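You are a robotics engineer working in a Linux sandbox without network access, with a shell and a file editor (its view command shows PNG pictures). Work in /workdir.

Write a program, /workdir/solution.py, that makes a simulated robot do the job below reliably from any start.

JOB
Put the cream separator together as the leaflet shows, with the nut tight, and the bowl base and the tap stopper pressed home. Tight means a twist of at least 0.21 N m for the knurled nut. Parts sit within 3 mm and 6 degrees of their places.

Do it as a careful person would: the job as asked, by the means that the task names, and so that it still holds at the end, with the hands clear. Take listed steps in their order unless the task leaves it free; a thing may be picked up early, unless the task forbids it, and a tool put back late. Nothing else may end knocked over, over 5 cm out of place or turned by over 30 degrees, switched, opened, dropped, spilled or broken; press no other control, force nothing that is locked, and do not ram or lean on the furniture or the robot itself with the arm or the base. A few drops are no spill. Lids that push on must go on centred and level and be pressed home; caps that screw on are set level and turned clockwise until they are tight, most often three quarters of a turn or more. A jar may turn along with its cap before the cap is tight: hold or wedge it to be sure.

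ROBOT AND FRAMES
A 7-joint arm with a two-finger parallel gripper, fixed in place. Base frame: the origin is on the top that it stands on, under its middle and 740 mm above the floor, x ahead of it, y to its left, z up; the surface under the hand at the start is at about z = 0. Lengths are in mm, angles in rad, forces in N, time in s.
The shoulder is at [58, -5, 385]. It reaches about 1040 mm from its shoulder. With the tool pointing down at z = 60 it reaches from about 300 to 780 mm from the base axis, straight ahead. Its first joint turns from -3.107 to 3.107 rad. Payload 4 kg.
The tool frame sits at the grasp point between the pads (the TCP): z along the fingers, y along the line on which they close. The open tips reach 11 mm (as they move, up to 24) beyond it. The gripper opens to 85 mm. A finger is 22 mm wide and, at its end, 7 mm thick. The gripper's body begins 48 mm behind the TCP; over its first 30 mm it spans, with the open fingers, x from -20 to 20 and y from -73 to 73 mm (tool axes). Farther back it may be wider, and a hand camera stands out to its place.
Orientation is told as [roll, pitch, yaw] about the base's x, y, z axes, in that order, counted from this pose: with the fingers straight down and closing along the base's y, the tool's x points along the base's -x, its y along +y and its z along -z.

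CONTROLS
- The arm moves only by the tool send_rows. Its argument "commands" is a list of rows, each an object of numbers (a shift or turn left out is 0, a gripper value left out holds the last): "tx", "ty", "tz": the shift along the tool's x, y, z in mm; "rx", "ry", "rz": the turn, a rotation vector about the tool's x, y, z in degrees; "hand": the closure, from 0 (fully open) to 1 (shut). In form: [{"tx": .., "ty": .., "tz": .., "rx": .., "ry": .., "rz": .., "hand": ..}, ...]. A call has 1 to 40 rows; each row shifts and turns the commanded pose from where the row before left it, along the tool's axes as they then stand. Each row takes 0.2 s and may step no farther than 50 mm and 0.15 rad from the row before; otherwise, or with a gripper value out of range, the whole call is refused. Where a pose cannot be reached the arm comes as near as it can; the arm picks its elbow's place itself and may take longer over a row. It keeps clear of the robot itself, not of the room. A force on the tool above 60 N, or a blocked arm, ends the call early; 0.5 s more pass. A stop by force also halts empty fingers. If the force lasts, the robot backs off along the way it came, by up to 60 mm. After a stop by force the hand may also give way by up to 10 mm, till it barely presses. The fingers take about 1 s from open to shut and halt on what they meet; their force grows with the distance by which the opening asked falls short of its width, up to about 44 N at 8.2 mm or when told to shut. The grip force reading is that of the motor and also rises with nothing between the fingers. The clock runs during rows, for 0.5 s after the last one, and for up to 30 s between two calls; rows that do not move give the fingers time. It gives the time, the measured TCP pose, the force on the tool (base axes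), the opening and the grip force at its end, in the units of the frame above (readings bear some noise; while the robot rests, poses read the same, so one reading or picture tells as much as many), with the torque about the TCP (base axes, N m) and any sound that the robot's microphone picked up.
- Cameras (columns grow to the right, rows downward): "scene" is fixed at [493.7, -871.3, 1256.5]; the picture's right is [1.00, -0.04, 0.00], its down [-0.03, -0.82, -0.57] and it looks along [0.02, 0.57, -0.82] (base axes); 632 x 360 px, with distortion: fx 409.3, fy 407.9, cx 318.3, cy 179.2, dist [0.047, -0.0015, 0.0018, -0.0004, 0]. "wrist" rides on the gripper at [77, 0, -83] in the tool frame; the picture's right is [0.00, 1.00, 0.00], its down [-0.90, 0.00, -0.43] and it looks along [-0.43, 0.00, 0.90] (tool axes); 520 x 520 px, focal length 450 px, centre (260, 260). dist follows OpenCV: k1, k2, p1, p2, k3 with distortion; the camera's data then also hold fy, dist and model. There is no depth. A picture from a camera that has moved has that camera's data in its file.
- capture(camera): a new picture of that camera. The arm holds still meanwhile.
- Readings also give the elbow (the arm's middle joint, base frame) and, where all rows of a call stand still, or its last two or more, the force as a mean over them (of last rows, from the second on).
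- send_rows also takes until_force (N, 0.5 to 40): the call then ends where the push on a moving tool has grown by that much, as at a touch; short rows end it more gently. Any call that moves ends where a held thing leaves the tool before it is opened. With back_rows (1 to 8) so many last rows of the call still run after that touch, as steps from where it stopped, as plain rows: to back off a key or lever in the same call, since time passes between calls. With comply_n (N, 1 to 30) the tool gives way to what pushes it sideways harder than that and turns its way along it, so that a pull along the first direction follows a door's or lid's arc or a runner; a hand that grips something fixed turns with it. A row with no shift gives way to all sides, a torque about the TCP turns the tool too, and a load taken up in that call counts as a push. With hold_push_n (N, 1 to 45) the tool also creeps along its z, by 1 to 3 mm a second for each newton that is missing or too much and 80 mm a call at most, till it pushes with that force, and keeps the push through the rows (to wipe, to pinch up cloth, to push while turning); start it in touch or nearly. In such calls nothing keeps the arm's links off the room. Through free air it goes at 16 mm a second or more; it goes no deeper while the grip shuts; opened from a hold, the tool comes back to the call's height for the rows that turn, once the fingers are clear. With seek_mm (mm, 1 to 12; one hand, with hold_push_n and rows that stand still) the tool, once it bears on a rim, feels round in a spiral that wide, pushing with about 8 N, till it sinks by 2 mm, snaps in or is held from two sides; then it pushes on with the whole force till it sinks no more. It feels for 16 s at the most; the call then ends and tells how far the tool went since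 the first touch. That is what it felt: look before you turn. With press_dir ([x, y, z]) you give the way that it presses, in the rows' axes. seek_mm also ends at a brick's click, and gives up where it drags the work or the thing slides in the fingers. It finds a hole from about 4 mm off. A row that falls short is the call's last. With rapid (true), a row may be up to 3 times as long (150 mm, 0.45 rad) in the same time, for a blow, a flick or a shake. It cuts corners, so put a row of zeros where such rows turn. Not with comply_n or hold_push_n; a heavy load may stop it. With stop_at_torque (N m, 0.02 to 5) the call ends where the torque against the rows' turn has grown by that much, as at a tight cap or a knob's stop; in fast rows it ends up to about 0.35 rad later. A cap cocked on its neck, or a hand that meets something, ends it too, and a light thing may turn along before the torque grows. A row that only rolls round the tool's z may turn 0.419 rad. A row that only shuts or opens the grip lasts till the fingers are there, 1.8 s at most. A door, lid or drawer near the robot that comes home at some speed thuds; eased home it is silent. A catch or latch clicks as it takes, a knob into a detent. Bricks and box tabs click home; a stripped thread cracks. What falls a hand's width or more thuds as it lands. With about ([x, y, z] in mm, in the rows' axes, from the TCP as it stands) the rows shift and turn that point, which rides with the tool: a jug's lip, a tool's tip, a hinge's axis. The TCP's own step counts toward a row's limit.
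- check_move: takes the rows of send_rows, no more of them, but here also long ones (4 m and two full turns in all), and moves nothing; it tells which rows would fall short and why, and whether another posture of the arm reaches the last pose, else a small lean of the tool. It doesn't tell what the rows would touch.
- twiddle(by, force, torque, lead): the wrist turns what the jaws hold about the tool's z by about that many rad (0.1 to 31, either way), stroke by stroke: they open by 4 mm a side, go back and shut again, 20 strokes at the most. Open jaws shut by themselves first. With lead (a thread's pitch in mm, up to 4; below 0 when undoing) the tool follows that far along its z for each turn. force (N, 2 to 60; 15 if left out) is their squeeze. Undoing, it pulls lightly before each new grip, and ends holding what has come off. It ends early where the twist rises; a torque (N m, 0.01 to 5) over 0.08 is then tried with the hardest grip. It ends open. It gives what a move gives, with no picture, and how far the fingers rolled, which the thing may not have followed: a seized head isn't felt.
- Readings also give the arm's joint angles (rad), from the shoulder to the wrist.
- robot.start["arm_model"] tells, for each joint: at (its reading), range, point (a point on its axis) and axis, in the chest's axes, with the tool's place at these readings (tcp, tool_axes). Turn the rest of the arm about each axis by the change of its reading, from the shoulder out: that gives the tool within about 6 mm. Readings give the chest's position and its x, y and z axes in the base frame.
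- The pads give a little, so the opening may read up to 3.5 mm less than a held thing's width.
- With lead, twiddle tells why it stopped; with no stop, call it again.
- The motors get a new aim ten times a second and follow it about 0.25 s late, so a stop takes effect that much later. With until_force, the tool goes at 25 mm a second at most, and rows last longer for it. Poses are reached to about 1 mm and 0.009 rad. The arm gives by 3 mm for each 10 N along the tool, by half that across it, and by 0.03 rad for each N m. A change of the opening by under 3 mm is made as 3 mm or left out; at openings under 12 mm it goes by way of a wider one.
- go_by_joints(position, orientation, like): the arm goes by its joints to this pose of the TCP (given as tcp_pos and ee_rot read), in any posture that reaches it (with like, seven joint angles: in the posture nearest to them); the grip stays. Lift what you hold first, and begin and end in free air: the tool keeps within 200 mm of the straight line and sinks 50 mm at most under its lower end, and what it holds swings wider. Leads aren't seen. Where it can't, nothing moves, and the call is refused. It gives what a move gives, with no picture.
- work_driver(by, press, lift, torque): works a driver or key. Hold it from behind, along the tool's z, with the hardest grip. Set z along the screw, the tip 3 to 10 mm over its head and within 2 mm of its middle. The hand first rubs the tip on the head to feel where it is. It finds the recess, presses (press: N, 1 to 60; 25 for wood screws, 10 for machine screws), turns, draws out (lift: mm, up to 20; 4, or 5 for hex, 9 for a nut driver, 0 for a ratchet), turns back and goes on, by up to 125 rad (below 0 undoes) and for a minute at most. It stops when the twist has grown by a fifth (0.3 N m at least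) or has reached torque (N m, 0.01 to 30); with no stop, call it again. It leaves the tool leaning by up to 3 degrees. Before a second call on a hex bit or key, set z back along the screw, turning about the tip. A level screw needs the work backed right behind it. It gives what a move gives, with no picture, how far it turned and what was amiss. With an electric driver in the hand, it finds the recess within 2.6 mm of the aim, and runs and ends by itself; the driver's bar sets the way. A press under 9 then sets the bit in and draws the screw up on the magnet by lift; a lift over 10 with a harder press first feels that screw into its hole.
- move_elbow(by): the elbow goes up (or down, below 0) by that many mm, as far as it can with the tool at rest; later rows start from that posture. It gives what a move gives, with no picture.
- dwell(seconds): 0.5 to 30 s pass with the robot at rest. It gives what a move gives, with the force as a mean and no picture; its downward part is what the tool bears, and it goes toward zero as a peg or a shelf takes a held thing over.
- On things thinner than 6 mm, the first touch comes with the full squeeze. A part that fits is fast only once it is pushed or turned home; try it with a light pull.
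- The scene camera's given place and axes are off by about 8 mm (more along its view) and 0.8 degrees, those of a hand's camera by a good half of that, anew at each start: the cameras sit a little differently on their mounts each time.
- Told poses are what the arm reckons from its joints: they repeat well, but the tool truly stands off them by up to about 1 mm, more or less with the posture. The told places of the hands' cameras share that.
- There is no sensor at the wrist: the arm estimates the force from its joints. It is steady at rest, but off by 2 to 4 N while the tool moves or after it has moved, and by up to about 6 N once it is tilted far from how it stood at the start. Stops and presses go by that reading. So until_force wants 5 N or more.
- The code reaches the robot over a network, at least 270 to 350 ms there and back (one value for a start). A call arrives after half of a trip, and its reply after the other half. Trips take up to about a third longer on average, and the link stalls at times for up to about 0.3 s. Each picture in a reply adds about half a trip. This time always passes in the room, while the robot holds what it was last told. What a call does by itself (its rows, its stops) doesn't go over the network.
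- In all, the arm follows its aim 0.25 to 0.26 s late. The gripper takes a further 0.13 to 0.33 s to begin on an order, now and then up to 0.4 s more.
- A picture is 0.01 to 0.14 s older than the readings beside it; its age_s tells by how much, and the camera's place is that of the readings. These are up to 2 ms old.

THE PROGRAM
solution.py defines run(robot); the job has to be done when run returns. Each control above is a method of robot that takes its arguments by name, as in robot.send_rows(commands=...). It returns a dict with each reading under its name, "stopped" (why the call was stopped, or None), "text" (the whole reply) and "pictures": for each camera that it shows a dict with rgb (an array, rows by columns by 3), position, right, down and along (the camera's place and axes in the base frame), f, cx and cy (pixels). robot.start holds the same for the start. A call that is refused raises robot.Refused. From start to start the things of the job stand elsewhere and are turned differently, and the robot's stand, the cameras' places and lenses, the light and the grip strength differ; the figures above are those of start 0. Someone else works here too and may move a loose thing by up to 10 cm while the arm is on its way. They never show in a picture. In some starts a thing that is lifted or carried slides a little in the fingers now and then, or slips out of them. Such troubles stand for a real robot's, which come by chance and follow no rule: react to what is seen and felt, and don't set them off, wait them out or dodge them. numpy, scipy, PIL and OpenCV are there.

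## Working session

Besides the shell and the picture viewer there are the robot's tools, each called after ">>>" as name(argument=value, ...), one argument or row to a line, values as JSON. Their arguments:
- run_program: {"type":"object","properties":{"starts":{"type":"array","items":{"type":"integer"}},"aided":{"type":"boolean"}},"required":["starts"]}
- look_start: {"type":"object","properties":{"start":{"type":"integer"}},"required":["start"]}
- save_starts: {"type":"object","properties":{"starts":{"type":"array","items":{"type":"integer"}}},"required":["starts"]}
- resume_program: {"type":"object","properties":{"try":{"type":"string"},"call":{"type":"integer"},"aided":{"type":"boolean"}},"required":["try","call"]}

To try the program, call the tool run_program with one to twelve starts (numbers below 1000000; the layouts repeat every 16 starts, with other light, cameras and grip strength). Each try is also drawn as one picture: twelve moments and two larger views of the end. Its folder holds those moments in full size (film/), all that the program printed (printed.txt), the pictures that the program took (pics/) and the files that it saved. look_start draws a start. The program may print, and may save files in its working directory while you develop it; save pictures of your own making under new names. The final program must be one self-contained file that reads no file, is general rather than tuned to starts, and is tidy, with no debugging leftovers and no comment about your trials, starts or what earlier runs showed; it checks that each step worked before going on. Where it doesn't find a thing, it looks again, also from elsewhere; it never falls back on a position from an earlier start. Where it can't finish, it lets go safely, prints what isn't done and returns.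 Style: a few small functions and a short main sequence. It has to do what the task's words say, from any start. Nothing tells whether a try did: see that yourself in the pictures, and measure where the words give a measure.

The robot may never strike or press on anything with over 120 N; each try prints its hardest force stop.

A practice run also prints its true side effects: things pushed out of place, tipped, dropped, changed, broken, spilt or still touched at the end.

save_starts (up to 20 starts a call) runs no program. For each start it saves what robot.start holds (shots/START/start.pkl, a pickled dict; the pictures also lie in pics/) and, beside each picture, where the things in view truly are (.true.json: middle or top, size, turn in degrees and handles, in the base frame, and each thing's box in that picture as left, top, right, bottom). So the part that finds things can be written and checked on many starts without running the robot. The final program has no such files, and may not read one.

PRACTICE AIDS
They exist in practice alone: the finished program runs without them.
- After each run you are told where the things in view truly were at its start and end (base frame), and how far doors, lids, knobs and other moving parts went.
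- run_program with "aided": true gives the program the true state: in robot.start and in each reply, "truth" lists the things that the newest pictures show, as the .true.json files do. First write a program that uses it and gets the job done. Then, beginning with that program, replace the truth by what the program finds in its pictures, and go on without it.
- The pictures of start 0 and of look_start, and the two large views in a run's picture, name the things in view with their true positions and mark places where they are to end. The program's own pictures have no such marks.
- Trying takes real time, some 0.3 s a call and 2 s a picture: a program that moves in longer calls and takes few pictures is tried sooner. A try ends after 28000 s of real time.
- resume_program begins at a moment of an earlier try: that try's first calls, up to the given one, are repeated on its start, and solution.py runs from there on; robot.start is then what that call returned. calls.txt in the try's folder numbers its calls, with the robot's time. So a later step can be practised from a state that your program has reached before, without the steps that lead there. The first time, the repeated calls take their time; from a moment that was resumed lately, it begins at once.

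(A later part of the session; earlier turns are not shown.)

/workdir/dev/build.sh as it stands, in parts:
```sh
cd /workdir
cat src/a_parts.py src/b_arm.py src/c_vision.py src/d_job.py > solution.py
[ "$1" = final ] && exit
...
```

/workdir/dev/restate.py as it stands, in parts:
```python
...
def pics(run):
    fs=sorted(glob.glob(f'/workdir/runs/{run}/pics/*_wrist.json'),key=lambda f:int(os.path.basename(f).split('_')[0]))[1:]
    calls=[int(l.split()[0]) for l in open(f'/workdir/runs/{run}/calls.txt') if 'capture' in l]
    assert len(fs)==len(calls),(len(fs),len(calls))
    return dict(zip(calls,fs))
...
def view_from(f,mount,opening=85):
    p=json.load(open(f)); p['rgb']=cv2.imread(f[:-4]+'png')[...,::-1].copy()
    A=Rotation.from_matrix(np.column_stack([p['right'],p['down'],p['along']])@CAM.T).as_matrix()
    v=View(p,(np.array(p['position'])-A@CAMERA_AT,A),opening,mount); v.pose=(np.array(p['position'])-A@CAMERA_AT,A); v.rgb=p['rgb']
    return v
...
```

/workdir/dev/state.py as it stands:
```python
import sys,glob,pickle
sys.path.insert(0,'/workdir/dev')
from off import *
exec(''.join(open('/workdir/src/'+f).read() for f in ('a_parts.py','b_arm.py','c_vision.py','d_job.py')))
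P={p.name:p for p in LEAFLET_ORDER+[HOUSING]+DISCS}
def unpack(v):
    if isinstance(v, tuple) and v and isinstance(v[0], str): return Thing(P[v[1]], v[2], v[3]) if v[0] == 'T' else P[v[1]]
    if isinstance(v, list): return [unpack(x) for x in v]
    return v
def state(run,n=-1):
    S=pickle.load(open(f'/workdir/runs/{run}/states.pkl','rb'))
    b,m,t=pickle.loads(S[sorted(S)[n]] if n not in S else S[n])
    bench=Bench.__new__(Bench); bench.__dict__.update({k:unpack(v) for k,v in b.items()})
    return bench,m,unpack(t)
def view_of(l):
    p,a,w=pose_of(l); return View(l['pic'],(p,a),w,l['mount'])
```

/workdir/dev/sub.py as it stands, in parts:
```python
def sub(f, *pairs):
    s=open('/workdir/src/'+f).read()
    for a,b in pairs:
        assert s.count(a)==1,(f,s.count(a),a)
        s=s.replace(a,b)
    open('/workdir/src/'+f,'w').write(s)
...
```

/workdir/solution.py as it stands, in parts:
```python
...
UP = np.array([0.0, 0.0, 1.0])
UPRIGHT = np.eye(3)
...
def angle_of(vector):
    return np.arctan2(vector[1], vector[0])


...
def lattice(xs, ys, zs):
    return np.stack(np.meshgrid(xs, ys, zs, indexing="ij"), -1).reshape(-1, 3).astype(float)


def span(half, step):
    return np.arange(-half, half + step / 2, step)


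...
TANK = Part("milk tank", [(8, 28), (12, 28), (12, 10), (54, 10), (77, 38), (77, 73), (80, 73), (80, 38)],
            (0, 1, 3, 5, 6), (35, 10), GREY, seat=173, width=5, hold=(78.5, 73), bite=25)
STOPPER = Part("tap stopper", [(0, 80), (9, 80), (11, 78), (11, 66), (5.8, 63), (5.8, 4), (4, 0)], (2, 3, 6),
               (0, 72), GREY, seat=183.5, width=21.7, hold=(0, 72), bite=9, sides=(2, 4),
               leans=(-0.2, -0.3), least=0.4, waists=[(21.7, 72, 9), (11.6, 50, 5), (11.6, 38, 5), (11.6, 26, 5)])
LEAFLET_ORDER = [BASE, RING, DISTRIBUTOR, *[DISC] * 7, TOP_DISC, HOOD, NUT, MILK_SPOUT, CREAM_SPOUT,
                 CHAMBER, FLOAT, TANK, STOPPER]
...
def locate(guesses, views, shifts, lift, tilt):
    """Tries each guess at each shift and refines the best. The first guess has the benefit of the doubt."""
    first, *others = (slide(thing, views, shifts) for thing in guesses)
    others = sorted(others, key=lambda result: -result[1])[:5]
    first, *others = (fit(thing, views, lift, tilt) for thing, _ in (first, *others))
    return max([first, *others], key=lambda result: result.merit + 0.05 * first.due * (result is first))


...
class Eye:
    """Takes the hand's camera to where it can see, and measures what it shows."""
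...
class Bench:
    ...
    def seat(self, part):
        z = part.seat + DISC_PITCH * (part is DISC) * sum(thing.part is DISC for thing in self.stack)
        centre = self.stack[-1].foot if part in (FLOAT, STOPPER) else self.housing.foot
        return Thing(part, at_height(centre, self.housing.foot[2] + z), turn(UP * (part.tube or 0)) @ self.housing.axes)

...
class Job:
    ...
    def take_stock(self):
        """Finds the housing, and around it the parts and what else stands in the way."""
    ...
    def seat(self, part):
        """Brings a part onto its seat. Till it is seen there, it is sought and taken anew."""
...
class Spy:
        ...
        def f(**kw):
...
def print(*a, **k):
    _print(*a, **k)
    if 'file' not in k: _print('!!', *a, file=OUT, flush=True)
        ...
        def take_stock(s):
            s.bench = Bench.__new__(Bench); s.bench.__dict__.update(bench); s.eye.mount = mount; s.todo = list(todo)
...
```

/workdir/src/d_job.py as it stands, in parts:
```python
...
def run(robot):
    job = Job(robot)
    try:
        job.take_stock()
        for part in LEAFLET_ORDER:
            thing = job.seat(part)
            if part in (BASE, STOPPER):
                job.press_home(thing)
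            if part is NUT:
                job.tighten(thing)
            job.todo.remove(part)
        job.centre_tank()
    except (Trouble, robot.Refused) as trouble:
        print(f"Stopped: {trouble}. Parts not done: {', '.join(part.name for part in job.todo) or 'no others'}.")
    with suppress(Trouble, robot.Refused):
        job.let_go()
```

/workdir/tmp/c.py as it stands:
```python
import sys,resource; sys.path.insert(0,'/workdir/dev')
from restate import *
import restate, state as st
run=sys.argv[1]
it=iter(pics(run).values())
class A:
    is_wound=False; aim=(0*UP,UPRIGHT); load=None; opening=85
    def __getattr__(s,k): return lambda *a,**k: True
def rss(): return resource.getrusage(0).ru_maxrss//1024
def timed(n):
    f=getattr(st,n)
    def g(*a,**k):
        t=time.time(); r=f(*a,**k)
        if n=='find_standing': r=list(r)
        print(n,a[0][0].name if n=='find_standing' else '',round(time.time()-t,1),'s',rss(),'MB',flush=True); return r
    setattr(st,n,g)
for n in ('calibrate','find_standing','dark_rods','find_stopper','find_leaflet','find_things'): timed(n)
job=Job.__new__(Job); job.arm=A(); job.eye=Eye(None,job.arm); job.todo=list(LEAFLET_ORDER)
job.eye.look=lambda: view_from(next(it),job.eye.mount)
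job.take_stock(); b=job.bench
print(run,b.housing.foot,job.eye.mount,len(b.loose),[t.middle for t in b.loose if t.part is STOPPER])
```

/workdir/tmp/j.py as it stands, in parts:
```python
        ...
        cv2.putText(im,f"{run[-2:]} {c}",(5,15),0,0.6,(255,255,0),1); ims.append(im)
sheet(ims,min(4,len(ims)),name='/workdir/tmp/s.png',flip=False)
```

```bash
cd /workdir && python3 - <<'E'
import sys; sys.path.insert(0,'/workdir/dev')
from sub import *
sub('d_job.py',('''        print(f"Stopped: {trouble}. Parts not done: {', '.join(part.name for part in job.todo) or 'no others'}.")
''','''        print(f"Stopped: {trouble}", *(f"Not done: {part.name}" for part in job.todo), sep="\\n")
'''))
E
bash dev/build.sh final; python3 -c "import solution"; python3 -m pyflakes solution.py 2>/dev/null; awk 'length>120' solution.py; grep -n "print\|open(\|truth" solution.py; wc -l solution.py; rm -rf src_v7; cp -r src src_v7; cp solution.py tmp/final_v7.py; python3 tmp/c.py 061_start93 | tail -3;  python3 tmp/c.py 061_start94 2>&1 | tail -1; python3 tmp/c.py 061_start87 2>&1 | tail -1; sed -n '/^class Job/,$p' solution.py
```

```text
1291:            print(f"{self.origin.part.name}: {trouble}")
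1368:                print(f"{part.name}: {trouble}")
1447:        print(f"Stopped: {trouble}", *(f"Not done: {part.name}" for part in job.todo), sep="\n")
1449 solution.py
find_things  30.7 s 344 MB
find_leaflet  0.2 s 344 MB
061_start93 [513.06  46.89  -0.44] [-1.02  1.39 -4.85 -0.    0.    0.  ] 19 [array([ 207.9 , -356.2 ,    8.44])]
061_start94 [477.84  11.06  -0.35] [ 2.41 -1.1  12.78  0.01 -0.    0.01] 19 [array([ 184.59, -377.75,    8.44])]
061_start87 [512.44  45.97  -0.17] [ 3.   -2.47  0.07  0.    0.    0.  ] 19 [array([ 265.7 , -390.38,    8.44])]
class Job:
    def __init__(self, robot):
        self.robot, self.arm = robot, Arm(robot)
        self.eye = Eye(robot, self.arm)
        self.todo = list(LEAFLET_ORDER)
        self.bench = self.held = self.origin = None

    def take_stock(self):
        """Finds the housing, and around it the parts and what else stands in the way."""
        self.let_go()
        close, foot = self.eye.find_housing()
        housing, around = self.eye.measure_housing(close, foot), []
        for attempt in range(3):
            around += self.eye.look_around(housing, attempt)
            housing = self.eye.measure_housing(close + around, housing.foot)
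            loose = find_things(around, self.todo, housing)
            if len(loose) == len(self.todo):
                break
        self.bench = Bench(housing, loose, around)

    def search(self, part, attempt):
        """Looks over the whole table anew. A nut that lies on its head slips down past the thread."""
        self.let_go()
        bench = self.bench
        bench.loose = self.look_in_tank() if part is STOPPER else []
        if not bench.loose:
            views = self.eye.look_around(bench.housing, attempt)
            for view, solid in product(views, [bench.leaflet, *(thing.body for thing in bench.stack)]):
                view.hide(solid[:, :3])
            bench.loose = find_things(views, self.todo, bench.housing, bench.pegs, lost=part)
        thing = bench.take(part)
        if thing:
            return self.study(thing)
        nut = part is NUT and self.inspect(bench.tight_nut)
        if not nut:
            raise Trouble("it was not found")
        return nut.moved(0, FLIP, nut.middle)

    def look_in_tank(self):
        tank, floor = self.bench.stack[-1], lattice(span(60, 2), span(60, 2), [TANK.paint[1]])
        self.travel(*viewpoint(tank.place(UP * TANK.height), 220, 0, (-0.2, 0, 0.2)) or self.arm.aim)
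        return find_stopper(self.eye.look_in_depth(3), tank.place(floor[apart(floor, 0) < 60]))

    def travel(self, point, axes, clearance=45, step=40):
        if self.arm.load is None and self.arm.is_wound:
            self.arm.clear_off()
        route = self.bench.route(self.arm.aim, (point, axes), clearance)
        if self.bench.meets_leaflet(route):
            raise Trouble("the leaflet is in the way")
        self.arm.rise(route[0][0][2])
        for pose in route[1:]:
            self.arm.move(*pose, step)

    def reach_for(self, plan):
        """Brings the open fingers round the thing, and tells where it is."""
        arm, (heading, lean, side) = self.arm, plan.grasp
        point, axes = pinch(plan.thing, *plan.grasp)
        self.travel(point + UP * 60, axes)
        arm.grip(plan.thing.part.width + SPARE_OPENING)
        thing = self.eye.sight(plan.thing) if lean > -0.45 else plan.thing
        point, axes = pinch(thing, heading + turn_of(thing.axes @ plan.thing.axes.T)[2], lean, side)
        arm.move(at_height(point, arm.aim[0][2]), axes)
        free = arm.send(point - UP * 12 * thing.is_flat, step=10, until_force=8)
        if arm.point[2] > point[2] + 4:
            raise Trouble("the fingers met something on their way down")
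        if not free and not thing.is_flat:
            arm.move(arm.aim[0] + UP * 1.5)
        return thing

    def pick(self, plan):
        if plan.thing is None:
            raise Trouble("it is out of reach")
        arm, part = self.arm, plan.thing.part
        self.origin = self.reach_for(plan)
        arm.grip(part.width - 9)
        if abs(arm.opening - part.width) > 3:
            raise Trouble("the fingers missed it")
        self.held, arm.load = squared(self.origin.relative_to(arm.pose), plan.grasp[2]), arm.opening
        arm.move(arm.aim[0] + UP * 25, step=8)

    def put(self, goal):
        """Carries the held thing to the goal, lowers it till it bears there, and lets go."""
        arm, end = self.arm, carrying(self.held, goal)
        self.travel(*end, hang(self.held, arm.pose, end), step=30)
        above = arm.point[2]
        for nudge in (0 * UP, 0 * UP, *circle(2, 0, 5)):
            self.held = self.eye.sight_held(self.held.carried_to(arm.pose)).relative_to(arm.pose)
            if self.lower(goal.moved(nudge), end[0][2]):
                self.tip(self.held.carried_to(arm.pose))
                arm.grip(self.held.part.width + SPARE_OPENING - 1)
                arm.rise(arm.point[2] + 45)
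                return
            arm.rise(above)
        raise Trouble("it would not go down in its place")

    def lower(self, goal, planned):
        """Tells whether the held thing came down to the goal, or the hand as low as was planned."""
        arm, (point, axes) = self.arm, carrying(self.held, goal)
        arm.move(point + UP * (self.held.carried_to(arm.aim).foot[2] - goal.foot[2]), axes)
        miss = at_height(goal.foot - self.held.carried_to(arm.pose).foot, 0)
        if np.linalg.norm(miss) > 0.7:
            arm.move(arm.aim[0] + miss, axes)
            point = at_height(arm.aim[0], point[2])
        arm.send(point - UP * 5, step=10, until_force=7)
        drop = max(goal.part.lowest - goal.foot[2], 0) if goal.foot[2] > 40 else 4
        return arm.point[2] < max(point[2], planned) + drop + 4

    def tip(self, thing):
        """Rolls a thing that stands on its edge on toward its foot, as far as it swivels between the pads."""
        if 0.7 < thing.tilt / thing.part.steady < 1.2 and thing.bottom < 3:
            edge = thing.body[thing.body[:, 2].argmin(), :3]
            hinge = level(angle_of(np.cross(thing.axes[:, 2], UP))) * (-1 if thing.part.upturned else 1)
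            tipped = thing.moved(-UP, turn(hinge * (thing.tilt - 0.6 * thing.part.steady)), edge)
            self.arm.send(self.arm.aim[0] + tipped.grip_point - thing.grip_point, step=4, until_force=20)

    def let_go(self):
        """Puts back what the hand still holds, and takes the open hand well up."""
        try:
            if self.arm.load is not None:
                self.put(self.origin)
        except Trouble as trouble:
            print(f"{self.origin.part.name}: {trouble}")
        self.arm.grip(self.arm.opening + SPARE_OPENING)
        self.arm.clear_off()
        self.arm.grip(85)

    def study(self, thing):
        """Takes a close look at a thing unless it stands upright."""
        if not thing or not thing.is_askew:
            return thing
        self.travel(*self.bench.outlook(thing.middle) or self.arm.aim)
        return self.eye.sight_askew(thing)

    def shove(self, thing):
        arm, (start, end) = self.arm, self.bench.stroke(thing)
        arm.grip(0)
        self.travel(*start)
        if arm.send(start[0], step=10, until_force=8):
            arm.send(end[0], step=10, until_force=14)
            arm.move(start[0])

    def bring(self, thing, variety):
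        """Carries a thing to its seat, after moving it on the table if it cannot go straight there."""
        for _ in range(4):
            plan = self.bench.plan_for(thing, variety)
            if self.bench.is_cornered(thing, plan):
                self.shove(thing)
            else:
                self.pick(plan)
                self.put(plan.goal)
                if apart(plan.goal.foot, self.bench.housing.foot) < 20:
                    return
            thing = self.search(self.todo[0], variety)
        raise Trouble("it would not stay as it was set down")

    def inspect(self, seat):
        """Looks for a part on its seat, if need be from a second side."""
        part = seat.part
        target, distance, swing = seat.foot + UP * part.height, 150 + 1.4 * part.radius, 0
        if part.tube is not None:
            target, distance = target + 30 * seat.axes[:, 0], 270
            swing = np.clip(wrap(angle_of(seat.axes[:, 0]) - bearing(target)), -2.2, 2.2)
        for aside in (0, 1 if swing < 0 else -1):
            try:
                self.travel(*viewpoint(target, distance, swing + aside, (0, 0.2, 0.4)) or self.arm.aim)
            except Trouble:
                self.arm.clear_off()
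            seen = self.eye.sight_seated(seat)
            if seen:
                return seen
        return None

    def centre_ring(self, ring):
        """Pushes a ring that rides on the bowl base's boss off it, with fingers that open astride the spindle."""
        arm, boss = self.arm, self.bench.stack[-1].place(UP * 12)
        ways = [tool_axes(angle_of(ring.foot - boss) + side * np.pi / 2, 0.7) for side in (1, -1)]
        axes = min(ways, key=lambda axes: strain(boss, axes))
        point = boss - axes @ [-11, 0, tip_reach(24)]
        self.travel(point, axes)
        arm.grip(22)
        arm.move(point + UP * 20)
        for opening in (34, 47):
            arm.send(point - UP * 6, step=10, until_force=6)
            arm.grip(opening)
        arm.grip(34)
        arm.rise(point[2] + 100)

    def seat(self, part):
        """Brings a part onto its seat. Till it is seen there, it is sought and taken anew."""
        self.arm.sounds, thing = "", None
        for attempt in range(8):
            try:
                if thing and part is RING and apart(thing.foot, self.bench.housing.foot) > 1 and attempt % 3:
                    self.centre_ring(thing)
                else:
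                    thing = thing or not attempt and self.study(self.bench.take(part)) or self.search(part, attempt)
                    self.bring(thing, attempt)
            except Trouble as trouble:
                print(f"{part.name}: {trouble}")
                self.let_go()
            thing = self.inspect(self.bench.seat(part))
            if thing and self.bench.is_seated(thing, slack=2 + 0.15 * attempt):
                self.bench.stack.append(thing)
                return thing
        raise Trouble(f"the {part.name} could not be put in")

    def press_home(self, thing):
        """Pushes on the top of a part with shut fingers, harder each time, till it snaps in."""
        arm, top = self.arm, thing.place(UP * thing.part.height) + UP * tip_reach(0)
        self.travel(top + UP * 20, tool_axes(bearing(top)))
        arm.grip(0)
        arm.move(top + UP * 8)
        for force in (20, 30, 40, 40, 40):
            arm.send(top - UP * 25, step=5, until_force=force)
            arm.move(top + UP * 8)
            if "snap" in arm.sounds:
                return
        raise Trouble(f"the {thing.part.name} did not snap in")

    def centre_tank(self):
        """Sees that the tank has not slid aside within its play, and pushes it back with one finger if it has."""
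        arm, seat = self.arm, self.bench.seat(TANK)
        for attempt in range(4):
            tank = self.inspect(seat)
            if tank is None:
                break
            if self.bench.is_seated(tank, slack=1.8 + 0.25 * attempt):
                return
            aside = angle_of(tank.foot - seat.foot)
            point, axes = min((pinch(seat, aside + side * np.pi / 2, 0, side) for side in (1, -1)),
                              key=lambda pose: strain(*pose) + crowding(pose, TANK.width, self.bench.leaflet))
            self.travel(point, axes)
            arm.grip(24)
            if arm.send(point, step=10, until_force=8):
                arm.move(point - level(aside) * (arm.opening - 3) / 2, step=2)
                arm.move(point)
        raise Trouble("the milk tank does not sit in the middle")

    def spin_down(self, nut):
        """Runs the loose nut down its thread in long, light strokes till it begins to bear."""
        arm, (point, axes) = self.arm, pinch(nut, bearing(nut.foot) + 2.2, 0, 1)
        self.travel(point + UP * 20, axes)
        arm.grip(NUT.width + SPARE_OPENING)
        arm.send(point, step=10, until_force=8)
        for _ in range(int(nut.foot[2] - NUT_TIGHT_SEAT)):
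            arm.grip(NUT.width - 4.5)
            free = arm.roll(-2.2, stop_at_torque=0.25)
            arm.grip(NUT.width + SPARE_OPENING)
            arm.roll(2.2, sink=1.0 * free)
            if not free:
                break

    def tighten(self, nut):
        """Screws the nut down till the twist rises, and sees that it has come down onto the hood."""
        tight = self.bench.tight_nut
        for _ in range(5):
            self.spin_down(nut)
            reply = self.arm.twiddle(by=8, force=20, torque=0.4, lead=1.5)
            nut = self.inspect(tight) or nut
            if "torque asked for" in reply["text"] and nut.foot[2] < tight.foot[2] + 2:
                return
        raise Trouble("the nut did not screw down tight")


def run(robot):
    job = Job(robot)
    try:
        job.take_stock()
        for part in LEAFLET_ORDER:
            thing = job.seat(part)
            if part in (BASE, STOPPER):
                job.press_home(thing)
            if part is NUT:
                job.tighten(thing)
            job.todo.remove(part)
        job.centre_tank()
    except (Trouble, robot.Refused) as trouble:
        print(f"Stopped: {trouble}", *(f"Not done: {part.name}" for part in job.todo), sep="\n")
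    with suppress(Trouble, robot.Refused):
        job.let_go()
```

>>> run_program(
  starts=[97,98,99,100,101,102,103,104,105,106],
  aided=false,
)

```text
start 97: the program ran to its end; ended at 1043 s after 535 calls; force stops 0; side effects: none; picture: runs/064_start97/film.png
truly, at the start (base frame, mm): sealing ring middle [314.0, -421.0, 20.0], turned 44.0 degrees; milk distributor middle [597.0, -61.0, 28.0], turned -9.0 degrees; bowl disc middle [373.0, -370.0, 27.0], turned 44.0 degrees; bowl disc middle [429.0, -316.0, 27.0], turned 44.0 degrees; bowl disc middle [485.0, -261.0, 27.0], turned 44.0 degrees; bowl disc middle [541.0, -207.0, 27.0], turned 44.0 degrees; bowl disc middle [320.0, -316.0, 27.0], turned 44.0 degrees; bowl disc middle [376.0, -262.0, 27.0], turned 44.0 degrees; bowl disc middle [432.0, -207.0, 27.0], turned 44.0 degrees; top disc middle [487.0, -152.0, 31.0], turned 44.0 degrees; bowl hood middle [883.0, 219.0, 34.0], turned 134.0 degrees; milk spout middle [649.0, 167.0, 21.0], turned 75.0 degrees; cream spout middle [754.0, 363.0, 23.0], turned -68.0 degrees; float chamber middle [372.0, -5.0, 19.0], turned 145.0 degrees; float middle [856.0, 112.0, 12.0], turned -52.0 degrees; milk tank middle [259.0, -162.0, 37.0], turned 51.0 degrees
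truly, at the end (base frame, mm): milk spout middle [505.0, 18.0, 92.0], turned 165.0 degrees; cream spout middle [538.0, 61.0, 128.0], turned -60.0 degrees; float chamber middle [512.0, 47.0, 162.0], turned 161.0 degrees; milk tank middle [513.0, 47.0, 210.0], turned 138.0 degrees; tap stopper middle [513.0, 47.0, 223.0], turned 120.0 degrees; cream separator leaflet middle [315.0, 257.0, 133.0], turned 51.0 degrees

start 98: the program ran to its end; ended at 1340 s after 636 calls; force stops 0; side effects: none; picture: runs/064_start98/film.png
truly, at the start (base frame, mm): sealing ring middle [517.0, -71.0, 20.0], turned 87.0 degrees; milk distributor middle [448.0, 342.0, 28.0], turned 97.0 degrees; bowl disc middle [525.0, 7.0, 27.0], turned 87.0 degrees; bowl disc middle [529.0, 85.0, 27.0], turned 87.0 degrees; bowl disc middle [532.0, 163.0, 27.0], turned 87.0 degrees; bowl disc middle [536.0, 241.0, 27.0], turned 87.0 degrees; bowl disc middle [449.0, 10.0, 27.0], turned 87.0 degrees; bowl disc middle [453.0, 88.0, 27.0], turned 87.0 degrees; bowl disc middle [456.0, 166.0, 27.0], turned 87.0 degrees; top disc middle [460.0, 244.0, 31.0], turned 87.0 degrees; bowl hood middle [511.0, 667.0, 34.0], turned 120.0 degrees; milk spout middle [307.0, 553.0, 21.0], turned -97.0 degrees; cream spout middle [298.0, 810.0, 23.0], turned -139.0 degrees; float chamber middle [294.0, 237.0, 19.0], turned 157.0 degrees; float middle [498.0, 775.0, 12.0], turned -26.0 degrees; milk tank middle [279.0, 47.0, 37.0], turned 87.0 degrees
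truly, at the end (base frame, mm): draining board middle [491.0, 85.0, 18.0], turned 87.0 degrees
bowl hood: the fingers missed it

start 99: the program ran to its end; ended at 1150 s after 560 calls; force stops 0; side effects: none; picture: runs/064_start99/film.png
truly, at the start (base frame, mm): sealing ring middle [325.0, -383.0, 20.0], turned 42.0 degrees; milk distributor middle [627.0, -78.0, 28.0], turned 124.0 degrees; bowl disc middle [386.0, -335.0, 27.0], turned 42.0 degrees; bowl disc middle [445.0, -283.0, 27.0], turned 42.0 degrees; bowl disc middle [503.0, -231.0, 27.0], turned 42.0 degrees; bowl disc middle [561.0, -179.0, 27.0], turned 42.0 degrees; bowl disc middle [336.0, -278.0, 27.0], turned 42.0 degrees; bowl disc middle [394.0, -226.0, 27.0], turned 42.0 degrees; bowl disc middle [452.0, -174.0, 27.0], turned 42.0 degrees; top disc middle [510.0, -122.0, 31.0], turned 42.0 degrees; bowl hood middle [817.0, 48.0, 34.0], turned 31.0 degrees; milk spout middle [633.0, 190.0, 21.0], turned -115.0 degrees; cream spout middle [740.0, 373.0, 23.0], turned -21.0 degrees; float chamber middle [388.0, 19.0, 19.0], turned -68.0 degrees; float middle [872.0, 185.0, 12.0], turned -84.0 degrees; milk tank middle [216.0, -112.0, 37.0], turned 54.0 degrees
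truly, at the end (base frame, mm): milk spout middle [506.0, 18.0, 92.0], turned 166.0 degrees; cream spout middle [538.0, 60.0, 128.0], turned -61.0 degrees; float chamber middle [513.0, 46.0, 162.0], turned -54.0 degrees; milk tank middle [513.0, 46.0, 210.0], turned 83.0 degrees; tap stopper middle [513.0, 46.0, 223.0], turned -101.0 degrees; cream separator leaflet middle [331.0, 259.0, 133.0], turned 42.0 degrees
milk distributor: the fingers missed it

start 100: the program ran to its end; ended at 1120 s after 557 calls; force stops 0; side effects: none; picture: runs/064_start100/film.png
truly, at the start (base frame, mm): sealing ring middle [332.0, -411.0, 20.0], turned 45.0 degrees; milk distributor middle [656.0, -102.0, 28.0], turned -98.0 degrees; bowl disc middle [390.0, -360.0, 27.0], turned 45.0 degrees; bowl disc middle [446.0, -305.0, 27.0], turned 45.0 degrees; bowl disc middle [501.0, -250.0, 27.0], turned 45.0 degrees; bowl disc middle [557.0, -196.0, 27.0], turned 45.0 degrees; bowl disc middle [337.0, -306.0, 27.0], turned 45.0 degrees; bowl disc middle [392.0, -251.0, 27.0], turned 45.0 degrees; bowl disc middle [448.0, -196.0, 27.0], turned 45.0 degrees; top disc middle [503.0, -142.0, 31.0], turned 45.0 degrees; bowl hood middle [838.0, 105.0, 34.0], turned 42.0 degrees; milk spout middle [604.0, 160.0, 21.0], turned 58.0 degrees; cream spout middle [728.0, 272.0, 23.0], turned 45.0 degrees; float chamber middle [407.0, -29.0, 19.0], turned 35.0 degrees; float middle [903.0, 207.0, 12.0], turned 51.0 degrees; milk tank middle [262.0, -172.0, 37.0], turned 50.0 degrees
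truly, at the end (base frame, mm): milk spout middle [504.0, 18.0, 92.0], turned 164.0 degrees; cream spout middle [538.0, 61.0, 128.0], turned -60.0 degrees; float chamber middle [514.0, 46.0, 162.0], turned 50.0 degrees; milk tank middle [514.0, 46.0, 210.0], turned 124.0 degrees; tap stopper middle [514.0, 46.0, 223.0], turned 100.0 degrees; cream separator leaflet middle [291.0, 218.0, 133.0], turned 47.0 degrees
milk distributor: it slipped out of the fingers

start 101: the program ran to its end; ended at 1157 s after 569 calls; force stops 0; side effects: none; picture: runs/064_start101/film.png
truly, at the start (base frame, mm): sealing ring middle [322.0, -406.0, 20.0], turned 45.0 degrees; milk distributor middle [607.0, -45.0, 28.0], turned 57.0 degrees; bowl disc middle [381.0, -355.0, 27.0], turned 45.0 degrees; bowl disc middle [436.0, -300.0, 27.0], turned 45.0 degrees; bowl disc middle [491.0, -244.0, 27.0], turned 45.0 degrees; bowl disc middle [546.0, -189.0, 27.0], turned 45.0 degrees; bowl disc middle [327.0, -301.0, 27.0], turned 45.0 degrees; bowl disc middle [382.0, -246.0, 27.0], turned 45.0 degrees; bowl disc middle [437.0, -191.0, 27.0], turned 45.0 degrees; top disc middle [492.0, -136.0, 31.0], turned 45.0 degrees; bowl hood middle [853.0, 114.0, 34.0], turned 31.0 degrees; milk spout middle [666.0, 166.0, 21.0], turned 51.0 degrees; cream spout middle [769.0, 283.0, 23.0], turned -124.0 degrees; float chamber middle [377.0, -67.0, 19.0], turned -23.0 degrees; float middle [939.0, 184.0, 12.0], turned 120.0 degrees; milk tank middle [229.0, -168.0, 37.0], turned 43.0 degrees
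truly, at the end (base frame, mm): milk spout middle [506.0, 18.0, 92.0], turned 167.0 degrees; cream spout middle [538.0, 62.0, 128.0], turned -59.0 degrees; float chamber middle [514.0, 47.0, 162.0], turned -9.0 degrees; milk tank middle [513.0, 47.0, 210.0], turned 42.0 degrees; tap stopper middle [513.0, 47.0, 223.0], turned 99.0 degrees; cream separator leaflet middle [396.0, 270.0, 133.0], turned 54.0 degrees

start 102: the program ran to its end; ended at 1034 s after 526 calls; force stops 0; side effects: none; picture: runs/064_start102/film.png
truly, at the start (base frame, mm): sealing ring middle [303.0, -408.0, 20.0], turned 44.0 degrees; milk distributor middle [404.0, 123.0, 28.0], turned -153.0 degrees; bowl disc middle [362.0, -357.0, 27.0], turned 44.0 degrees; bowl disc middle [417.0, -303.0, 27.0], turned 44.0 degrees; bowl disc middle [473.0, -248.0, 27.0], turned 44.0 degrees; bowl disc middle [529.0, -194.0, 27.0], turned 44.0 degrees; bowl disc middle [309.0, -303.0, 27.0], turned 44.0 degrees; bowl disc middle [364.0, -249.0, 27.0], turned 44.0 degrees; bowl disc middle [420.0, -194.0, 27.0], turned 44.0 degrees; top disc middle [476.0, -139.0, 31.0], turned 44.0 degrees; bowl hood middle [760.0, 116.0, 34.0], turned -90.0 degrees; milk spout middle [554.0, 236.0, 21.0], turned -142.0 degrees; cream spout middle [816.0, 346.0, 23.0], turned 10.0 degrees; float chamber middle [342.0, -32.0, 19.0], turned 44.0 degrees; float middle [840.0, 53.0, 12.0], turned -151.0 degrees; milk tank middle [220.0, -149.0, 37.0], turned 43.0 degrees
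truly, at the end (base frame, mm): milk spout middle [505.0, 17.0, 92.0], turned 165.0 degrees; cream spout middle [537.0, 62.0, 128.0], turned -60.0 degrees; float chamber middle [514.0, 46.0, 162.0], turned 30.0 degrees; milk tank middle [513.0, 46.0, 210.0], turned -2.0 degrees; tap stopper middle [513.0, 46.0, 223.0], turned 96.0 degrees

start 103: the program ran to its end; ended at 1144 s after 560 calls; force stops 0; side effects: none; picture: runs/064_start103/film.png
truly, at the start (base frame, mm): sealing ring middle [339.0, -425.0, 20.0], turned 46.0 degrees; milk distributor middle [608.0, 3.0, 28.0], turned -140.0 degrees; bowl disc middle [396.0, -372.0, 27.0], turned 46.0 degrees; bowl disc middle [450.0, -316.0, 27.0], turned 46.0 degrees; bowl disc middle [504.0, -259.0, 27.0], turned 46.0 degrees; bowl disc middle [558.0, -203.0, 27.0], turned 46.0 degrees; bowl disc middle [341.0, -320.0, 27.0], turned 46.0 degrees; bowl disc middle [395.0, -263.0, 27.0], turned 46.0 degrees; bowl disc middle [449.0, -207.0, 27.0], turned 46.0 degrees; top disc middle [503.0, -150.0, 31.0], turned 46.0 degrees; bowl hood middle [761.0, 33.0, 34.0], turned -11.0 degrees; milk spout middle [613.0, 195.0, 21.0], turned 32.0 degrees; cream spout middle [670.0, 377.0, 23.0], turned 56.0 degrees; float chamber middle [408.0, -43.0, 19.0], turned -6.0 degrees; float middle [841.0, 239.0, 12.0], turned 39.0 degrees; milk tank middle [236.0, -164.0, 37.0], turned 79.0 degrees
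truly, at the end (base frame, mm): milk spout middle [505.0, 18.0, 92.0], turned 165.0 degrees; cream spout middle [538.0, 60.0, 128.0], turned -60.0 degrees; float chamber middle [513.0, 46.0, 162.0], turned 11.0 degrees; milk tank middle [513.0, 46.0, 210.0], turned 80.0 degrees; tap stopper middle [513.0, 46.0, 223.0], turned -106.0 degrees; cream separator leaflet middle [316.0, 240.0, 133.0], turned 48.0 degrees
milk distributor: the fingers missed it

start 104: the program ran to its end; ended at 1230 s after 569 calls; force stops 0; side effects: none; picture: runs/064_start104/film.png
truly, at the start (base frame, mm): sealing ring middle [323.0, -429.0, 20.0], turned 44.0 degrees; milk distributor middle [597.0, -42.0, 28.0], turned 152.0 degrees; bowl disc middle [382.0, -378.0, 27.0], turned 44.0 degrees; bowl disc middle [438.0, -324.0, 27.0], turned 44.0 degrees; bowl disc middle [494.0, -270.0, 27.0], turned 44.0 degrees; bowl disc middle [550.0, -216.0, 27.0], turned 44.0 degrees; bowl disc middle [329.0, -324.0, 27.0], turned 44.0 degrees; bowl disc middle [385.0, -270.0, 27.0], turned 44.0 degrees; bowl disc middle [441.0, -215.0, 27.0], turned 44.0 degrees; top disc middle [497.0, -161.0, 31.0], turned 44.0 degrees; bowl hood middle [823.0, 123.0, 34.0], turned -161.0 degrees; milk spout middle [635.0, 138.0, 21.0], turned 46.0 degrees; cream spout middle [732.0, 415.0, 23.0], turned -85.0 degrees; float chamber middle [414.0, -28.0, 19.0], turned -131.0 degrees; float middle [771.0, 212.0, 12.0], turned -112.0 degrees; milk tank middle [199.0, -163.0, 37.0], turned 41.0 degrees
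truly, at the end (base frame, mm): milk spout middle [505.0, 19.0, 92.0], turned 164.0 degrees; cream spout middle [538.0, 61.0, 128.0], turned -59.0 degrees; float chamber middle [514.0, 46.0, 162.0], turned -116.0 degrees; milk tank middle [514.0, 47.0, 210.0], turned 55.0 degrees; tap stopper middle [514.0, 47.0, 223.0], turned 114.0 degrees; cream separator leaflet middle [410.0, 236.0, 133.0], turned 42.0 degrees
bowl hood: the fingers missed it

start 105: the program ran to its end; ended at 1407 s after 650 calls; force stops 0; side effects: none; picture: runs/064_start105/film.png
truly, at the start (base frame, mm): sealing ring middle [328.0, -419.0, 20.0], turned 44.0 degrees; milk distributor middle [684.0, -30.0, 28.0], turned -157.0 degrees; bowl disc middle [387.0, -368.0, 27.0], turned 44.0 degrees; bowl disc middle [443.0, -314.0, 27.0], turned 44.0 degrees; bowl disc middle [499.0, -259.0, 27.0], turned 44.0 degrees; bowl disc middle [555.0, -205.0, 27.0], turned 44.0 degrees; bowl disc middle [334.0, -314.0, 27.0], turned 44.0 degrees; bowl disc middle [390.0, -259.0, 27.0], turned 44.0 degrees; bowl disc middle [446.0, -205.0, 27.0], turned 44.0 degrees; top disc middle [502.0, -151.0, 31.0], turned 44.0 degrees; bowl hood middle [749.0, 42.0, 34.0], turned 46.0 degrees; milk spout middle [578.0, 173.0, 21.0], turned 38.0 degrees; cream spout middle [724.0, 274.0, 23.0], turned 44.0 degrees; float chamber middle [393.0, 0.0, 19.0], turned 116.0 degrees; float middle [888.0, 300.0, 12.0], turned -56.0 degrees; milk tank middle [229.0, -144.0, 37.0], turned 35.0 degrees
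truly, at the end (base frame, mm): milk spout middle [507.0, 17.0, 92.0], turned 167.0 degrees; cream spout middle [538.0, 62.0, 128.0], turned -60.0 degrees; float chamber middle [513.0, 46.0, 162.0], turned 131.0 degrees; milk tank middle [514.0, 46.0, 210.0], turned 100.0 degrees; tap stopper middle [514.0, 46.0, 223.0], turned 101.0 degrees; cream separator leaflet middle [290.0, 227.0, 133.0], turned 46.0 degrees
bowl hood: it slipped out of the fingers
milk tank: the fingers met something on their way down

start 106: the program ran to its end; ended at 1132 s after 539 calls; force stops 0; side effects: none; picture: runs/064_start106/film.png
truly, at the start (base frame, mm): sealing ring middle [320.0, -416.0, 20.0], turned 46.0 degrees; milk distributor middle [596.0, -80.0, 28.0], turned 66.0 degrees; bowl disc middle [378.0, -363.0, 27.0], turned 46.0 degrees; bowl disc middle [432.0, -307.0, 27.0], turned 46.0 degrees; bowl disc middle [485.0, -250.0, 27.0], turned 46.0 degrees; bowl disc middle [539.0, -194.0, 27.0], turned 46.0 degrees; bowl disc middle [323.0, -311.0, 27.0], turned 46.0 degrees; bowl disc middle [377.0, -254.0, 27.0], turned 46.0 degrees; bowl disc middle [430.0, -198.0, 27.0], turned 46.0 degrees; top disc middle [484.0, -142.0, 31.0], turned 46.0 degrees; bowl hood middle [836.0, 124.0, 34.0], turned 36.0 degrees; milk spout middle [666.0, 179.0, 21.0], turned 57.0 degrees; cream spout middle [798.0, 326.0, 23.0], turned 106.0 degrees; float chamber middle [397.0, -13.0, 19.0], turned 177.0 degrees; float middle [915.0, 199.0, 12.0], turned -83.0 degrees; milk tank middle [231.0, -164.0, 37.0], turned 48.0 degrees
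truly, at the end (base frame, mm): milk spout middle [506.0, 18.0, 92.0], turned 166.0 degrees; cream spout middle [538.0, 62.0, 128.0], turned -59.0 degrees; float chamber middle [513.0, 46.0, 162.0], turned -153.0 degrees; milk tank middle [512.0, 46.0, 210.0], turned 154.0 degrees; tap stopper middle [512.0, 46.0, 223.0], turned 59.0 degrees; cream separator leaflet middle [304.0, 257.0, 133.0], turned 47.0 degrees
```

View /workdir/runs/064_start98/film.png

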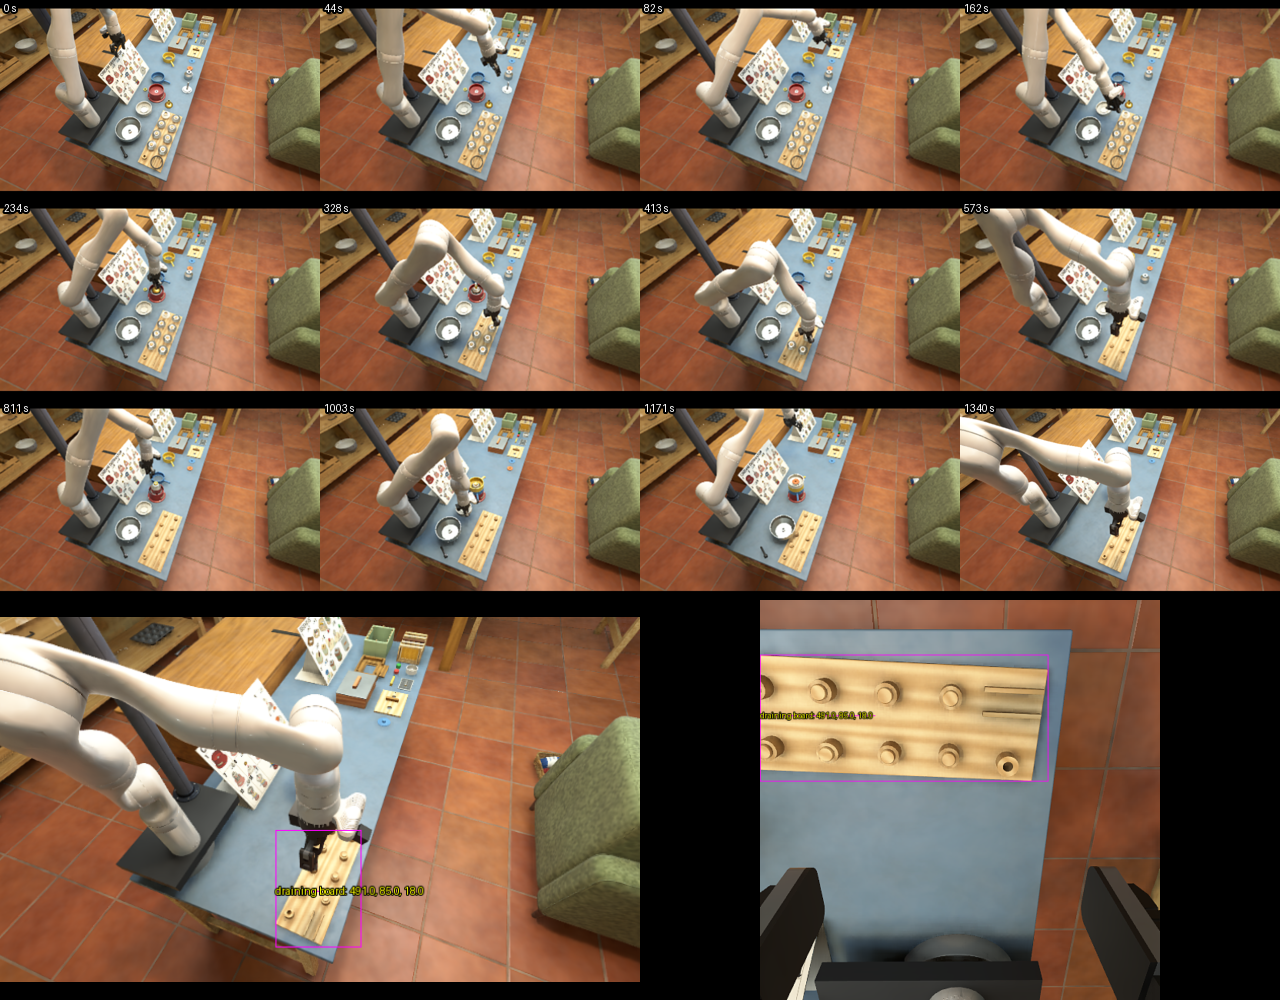

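```bash
cd /workdir; cmp solution.py runs/064_start98/solution.py && echo same-file; cat runs/064_start98/printed.txt; cat > tmp/e.py <<'E'
import sys; sys.path.insert(0,'/workdir/dev')
from restate import *
np.set_printoptions(precision=1,suppress=True)
run=sys.argv[1]; F=list(pics(run).values()); it=iter(F)
class A:
    is_wound=False; aim=(0*UP,UPRIGHT); load=None; opening=85
    def __getattr__(s,k): return lambda *a,**k: True
job=Job.__new__(Job); job.arm=A(); job.eye=Eye(None,job.arm); job.todo=list(LEAFLET_ORDER)
job.eye.look=lambda: view_from(next(it),job.eye.mount)
job.take_stock(); b=job.bench; print('housing',b.housing.foot,np.degrees(angle_of(b.housing.axes[:,0])))
V=[view_from(f,job.eye.mount,0) for f in F[-2:]]
for part in (TANK,STOPPER):
    s=b.seat(part); r=locate([s],V,lattice(span(8,1),span(8,1),np.arange(-4,9,2)),2,0.02)
    print(part.name,'offset',r.thing.foot-s.foot,'tilt deg',round(np.degrees(r.thing.tilt),1),'q',round(r.quality,2))
cv2.imwrite('/workdir/tmp/s.png',np.hstack([cv2.imread(f[:-4]+'png') for f in F[-2:]]))
E
python3 tmp/e.py 064_start98
```

```text
same-file
bowl hood: the fingers missed it
housing [328.9 394.9  -0.2] 0.0
milk tank offset [0.6 0.2 0.1] tilt deg 0.2 q 0.87
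tap stopper offset [-1.9 -1.  -2.3] tilt deg 1.7 q 0.45
```

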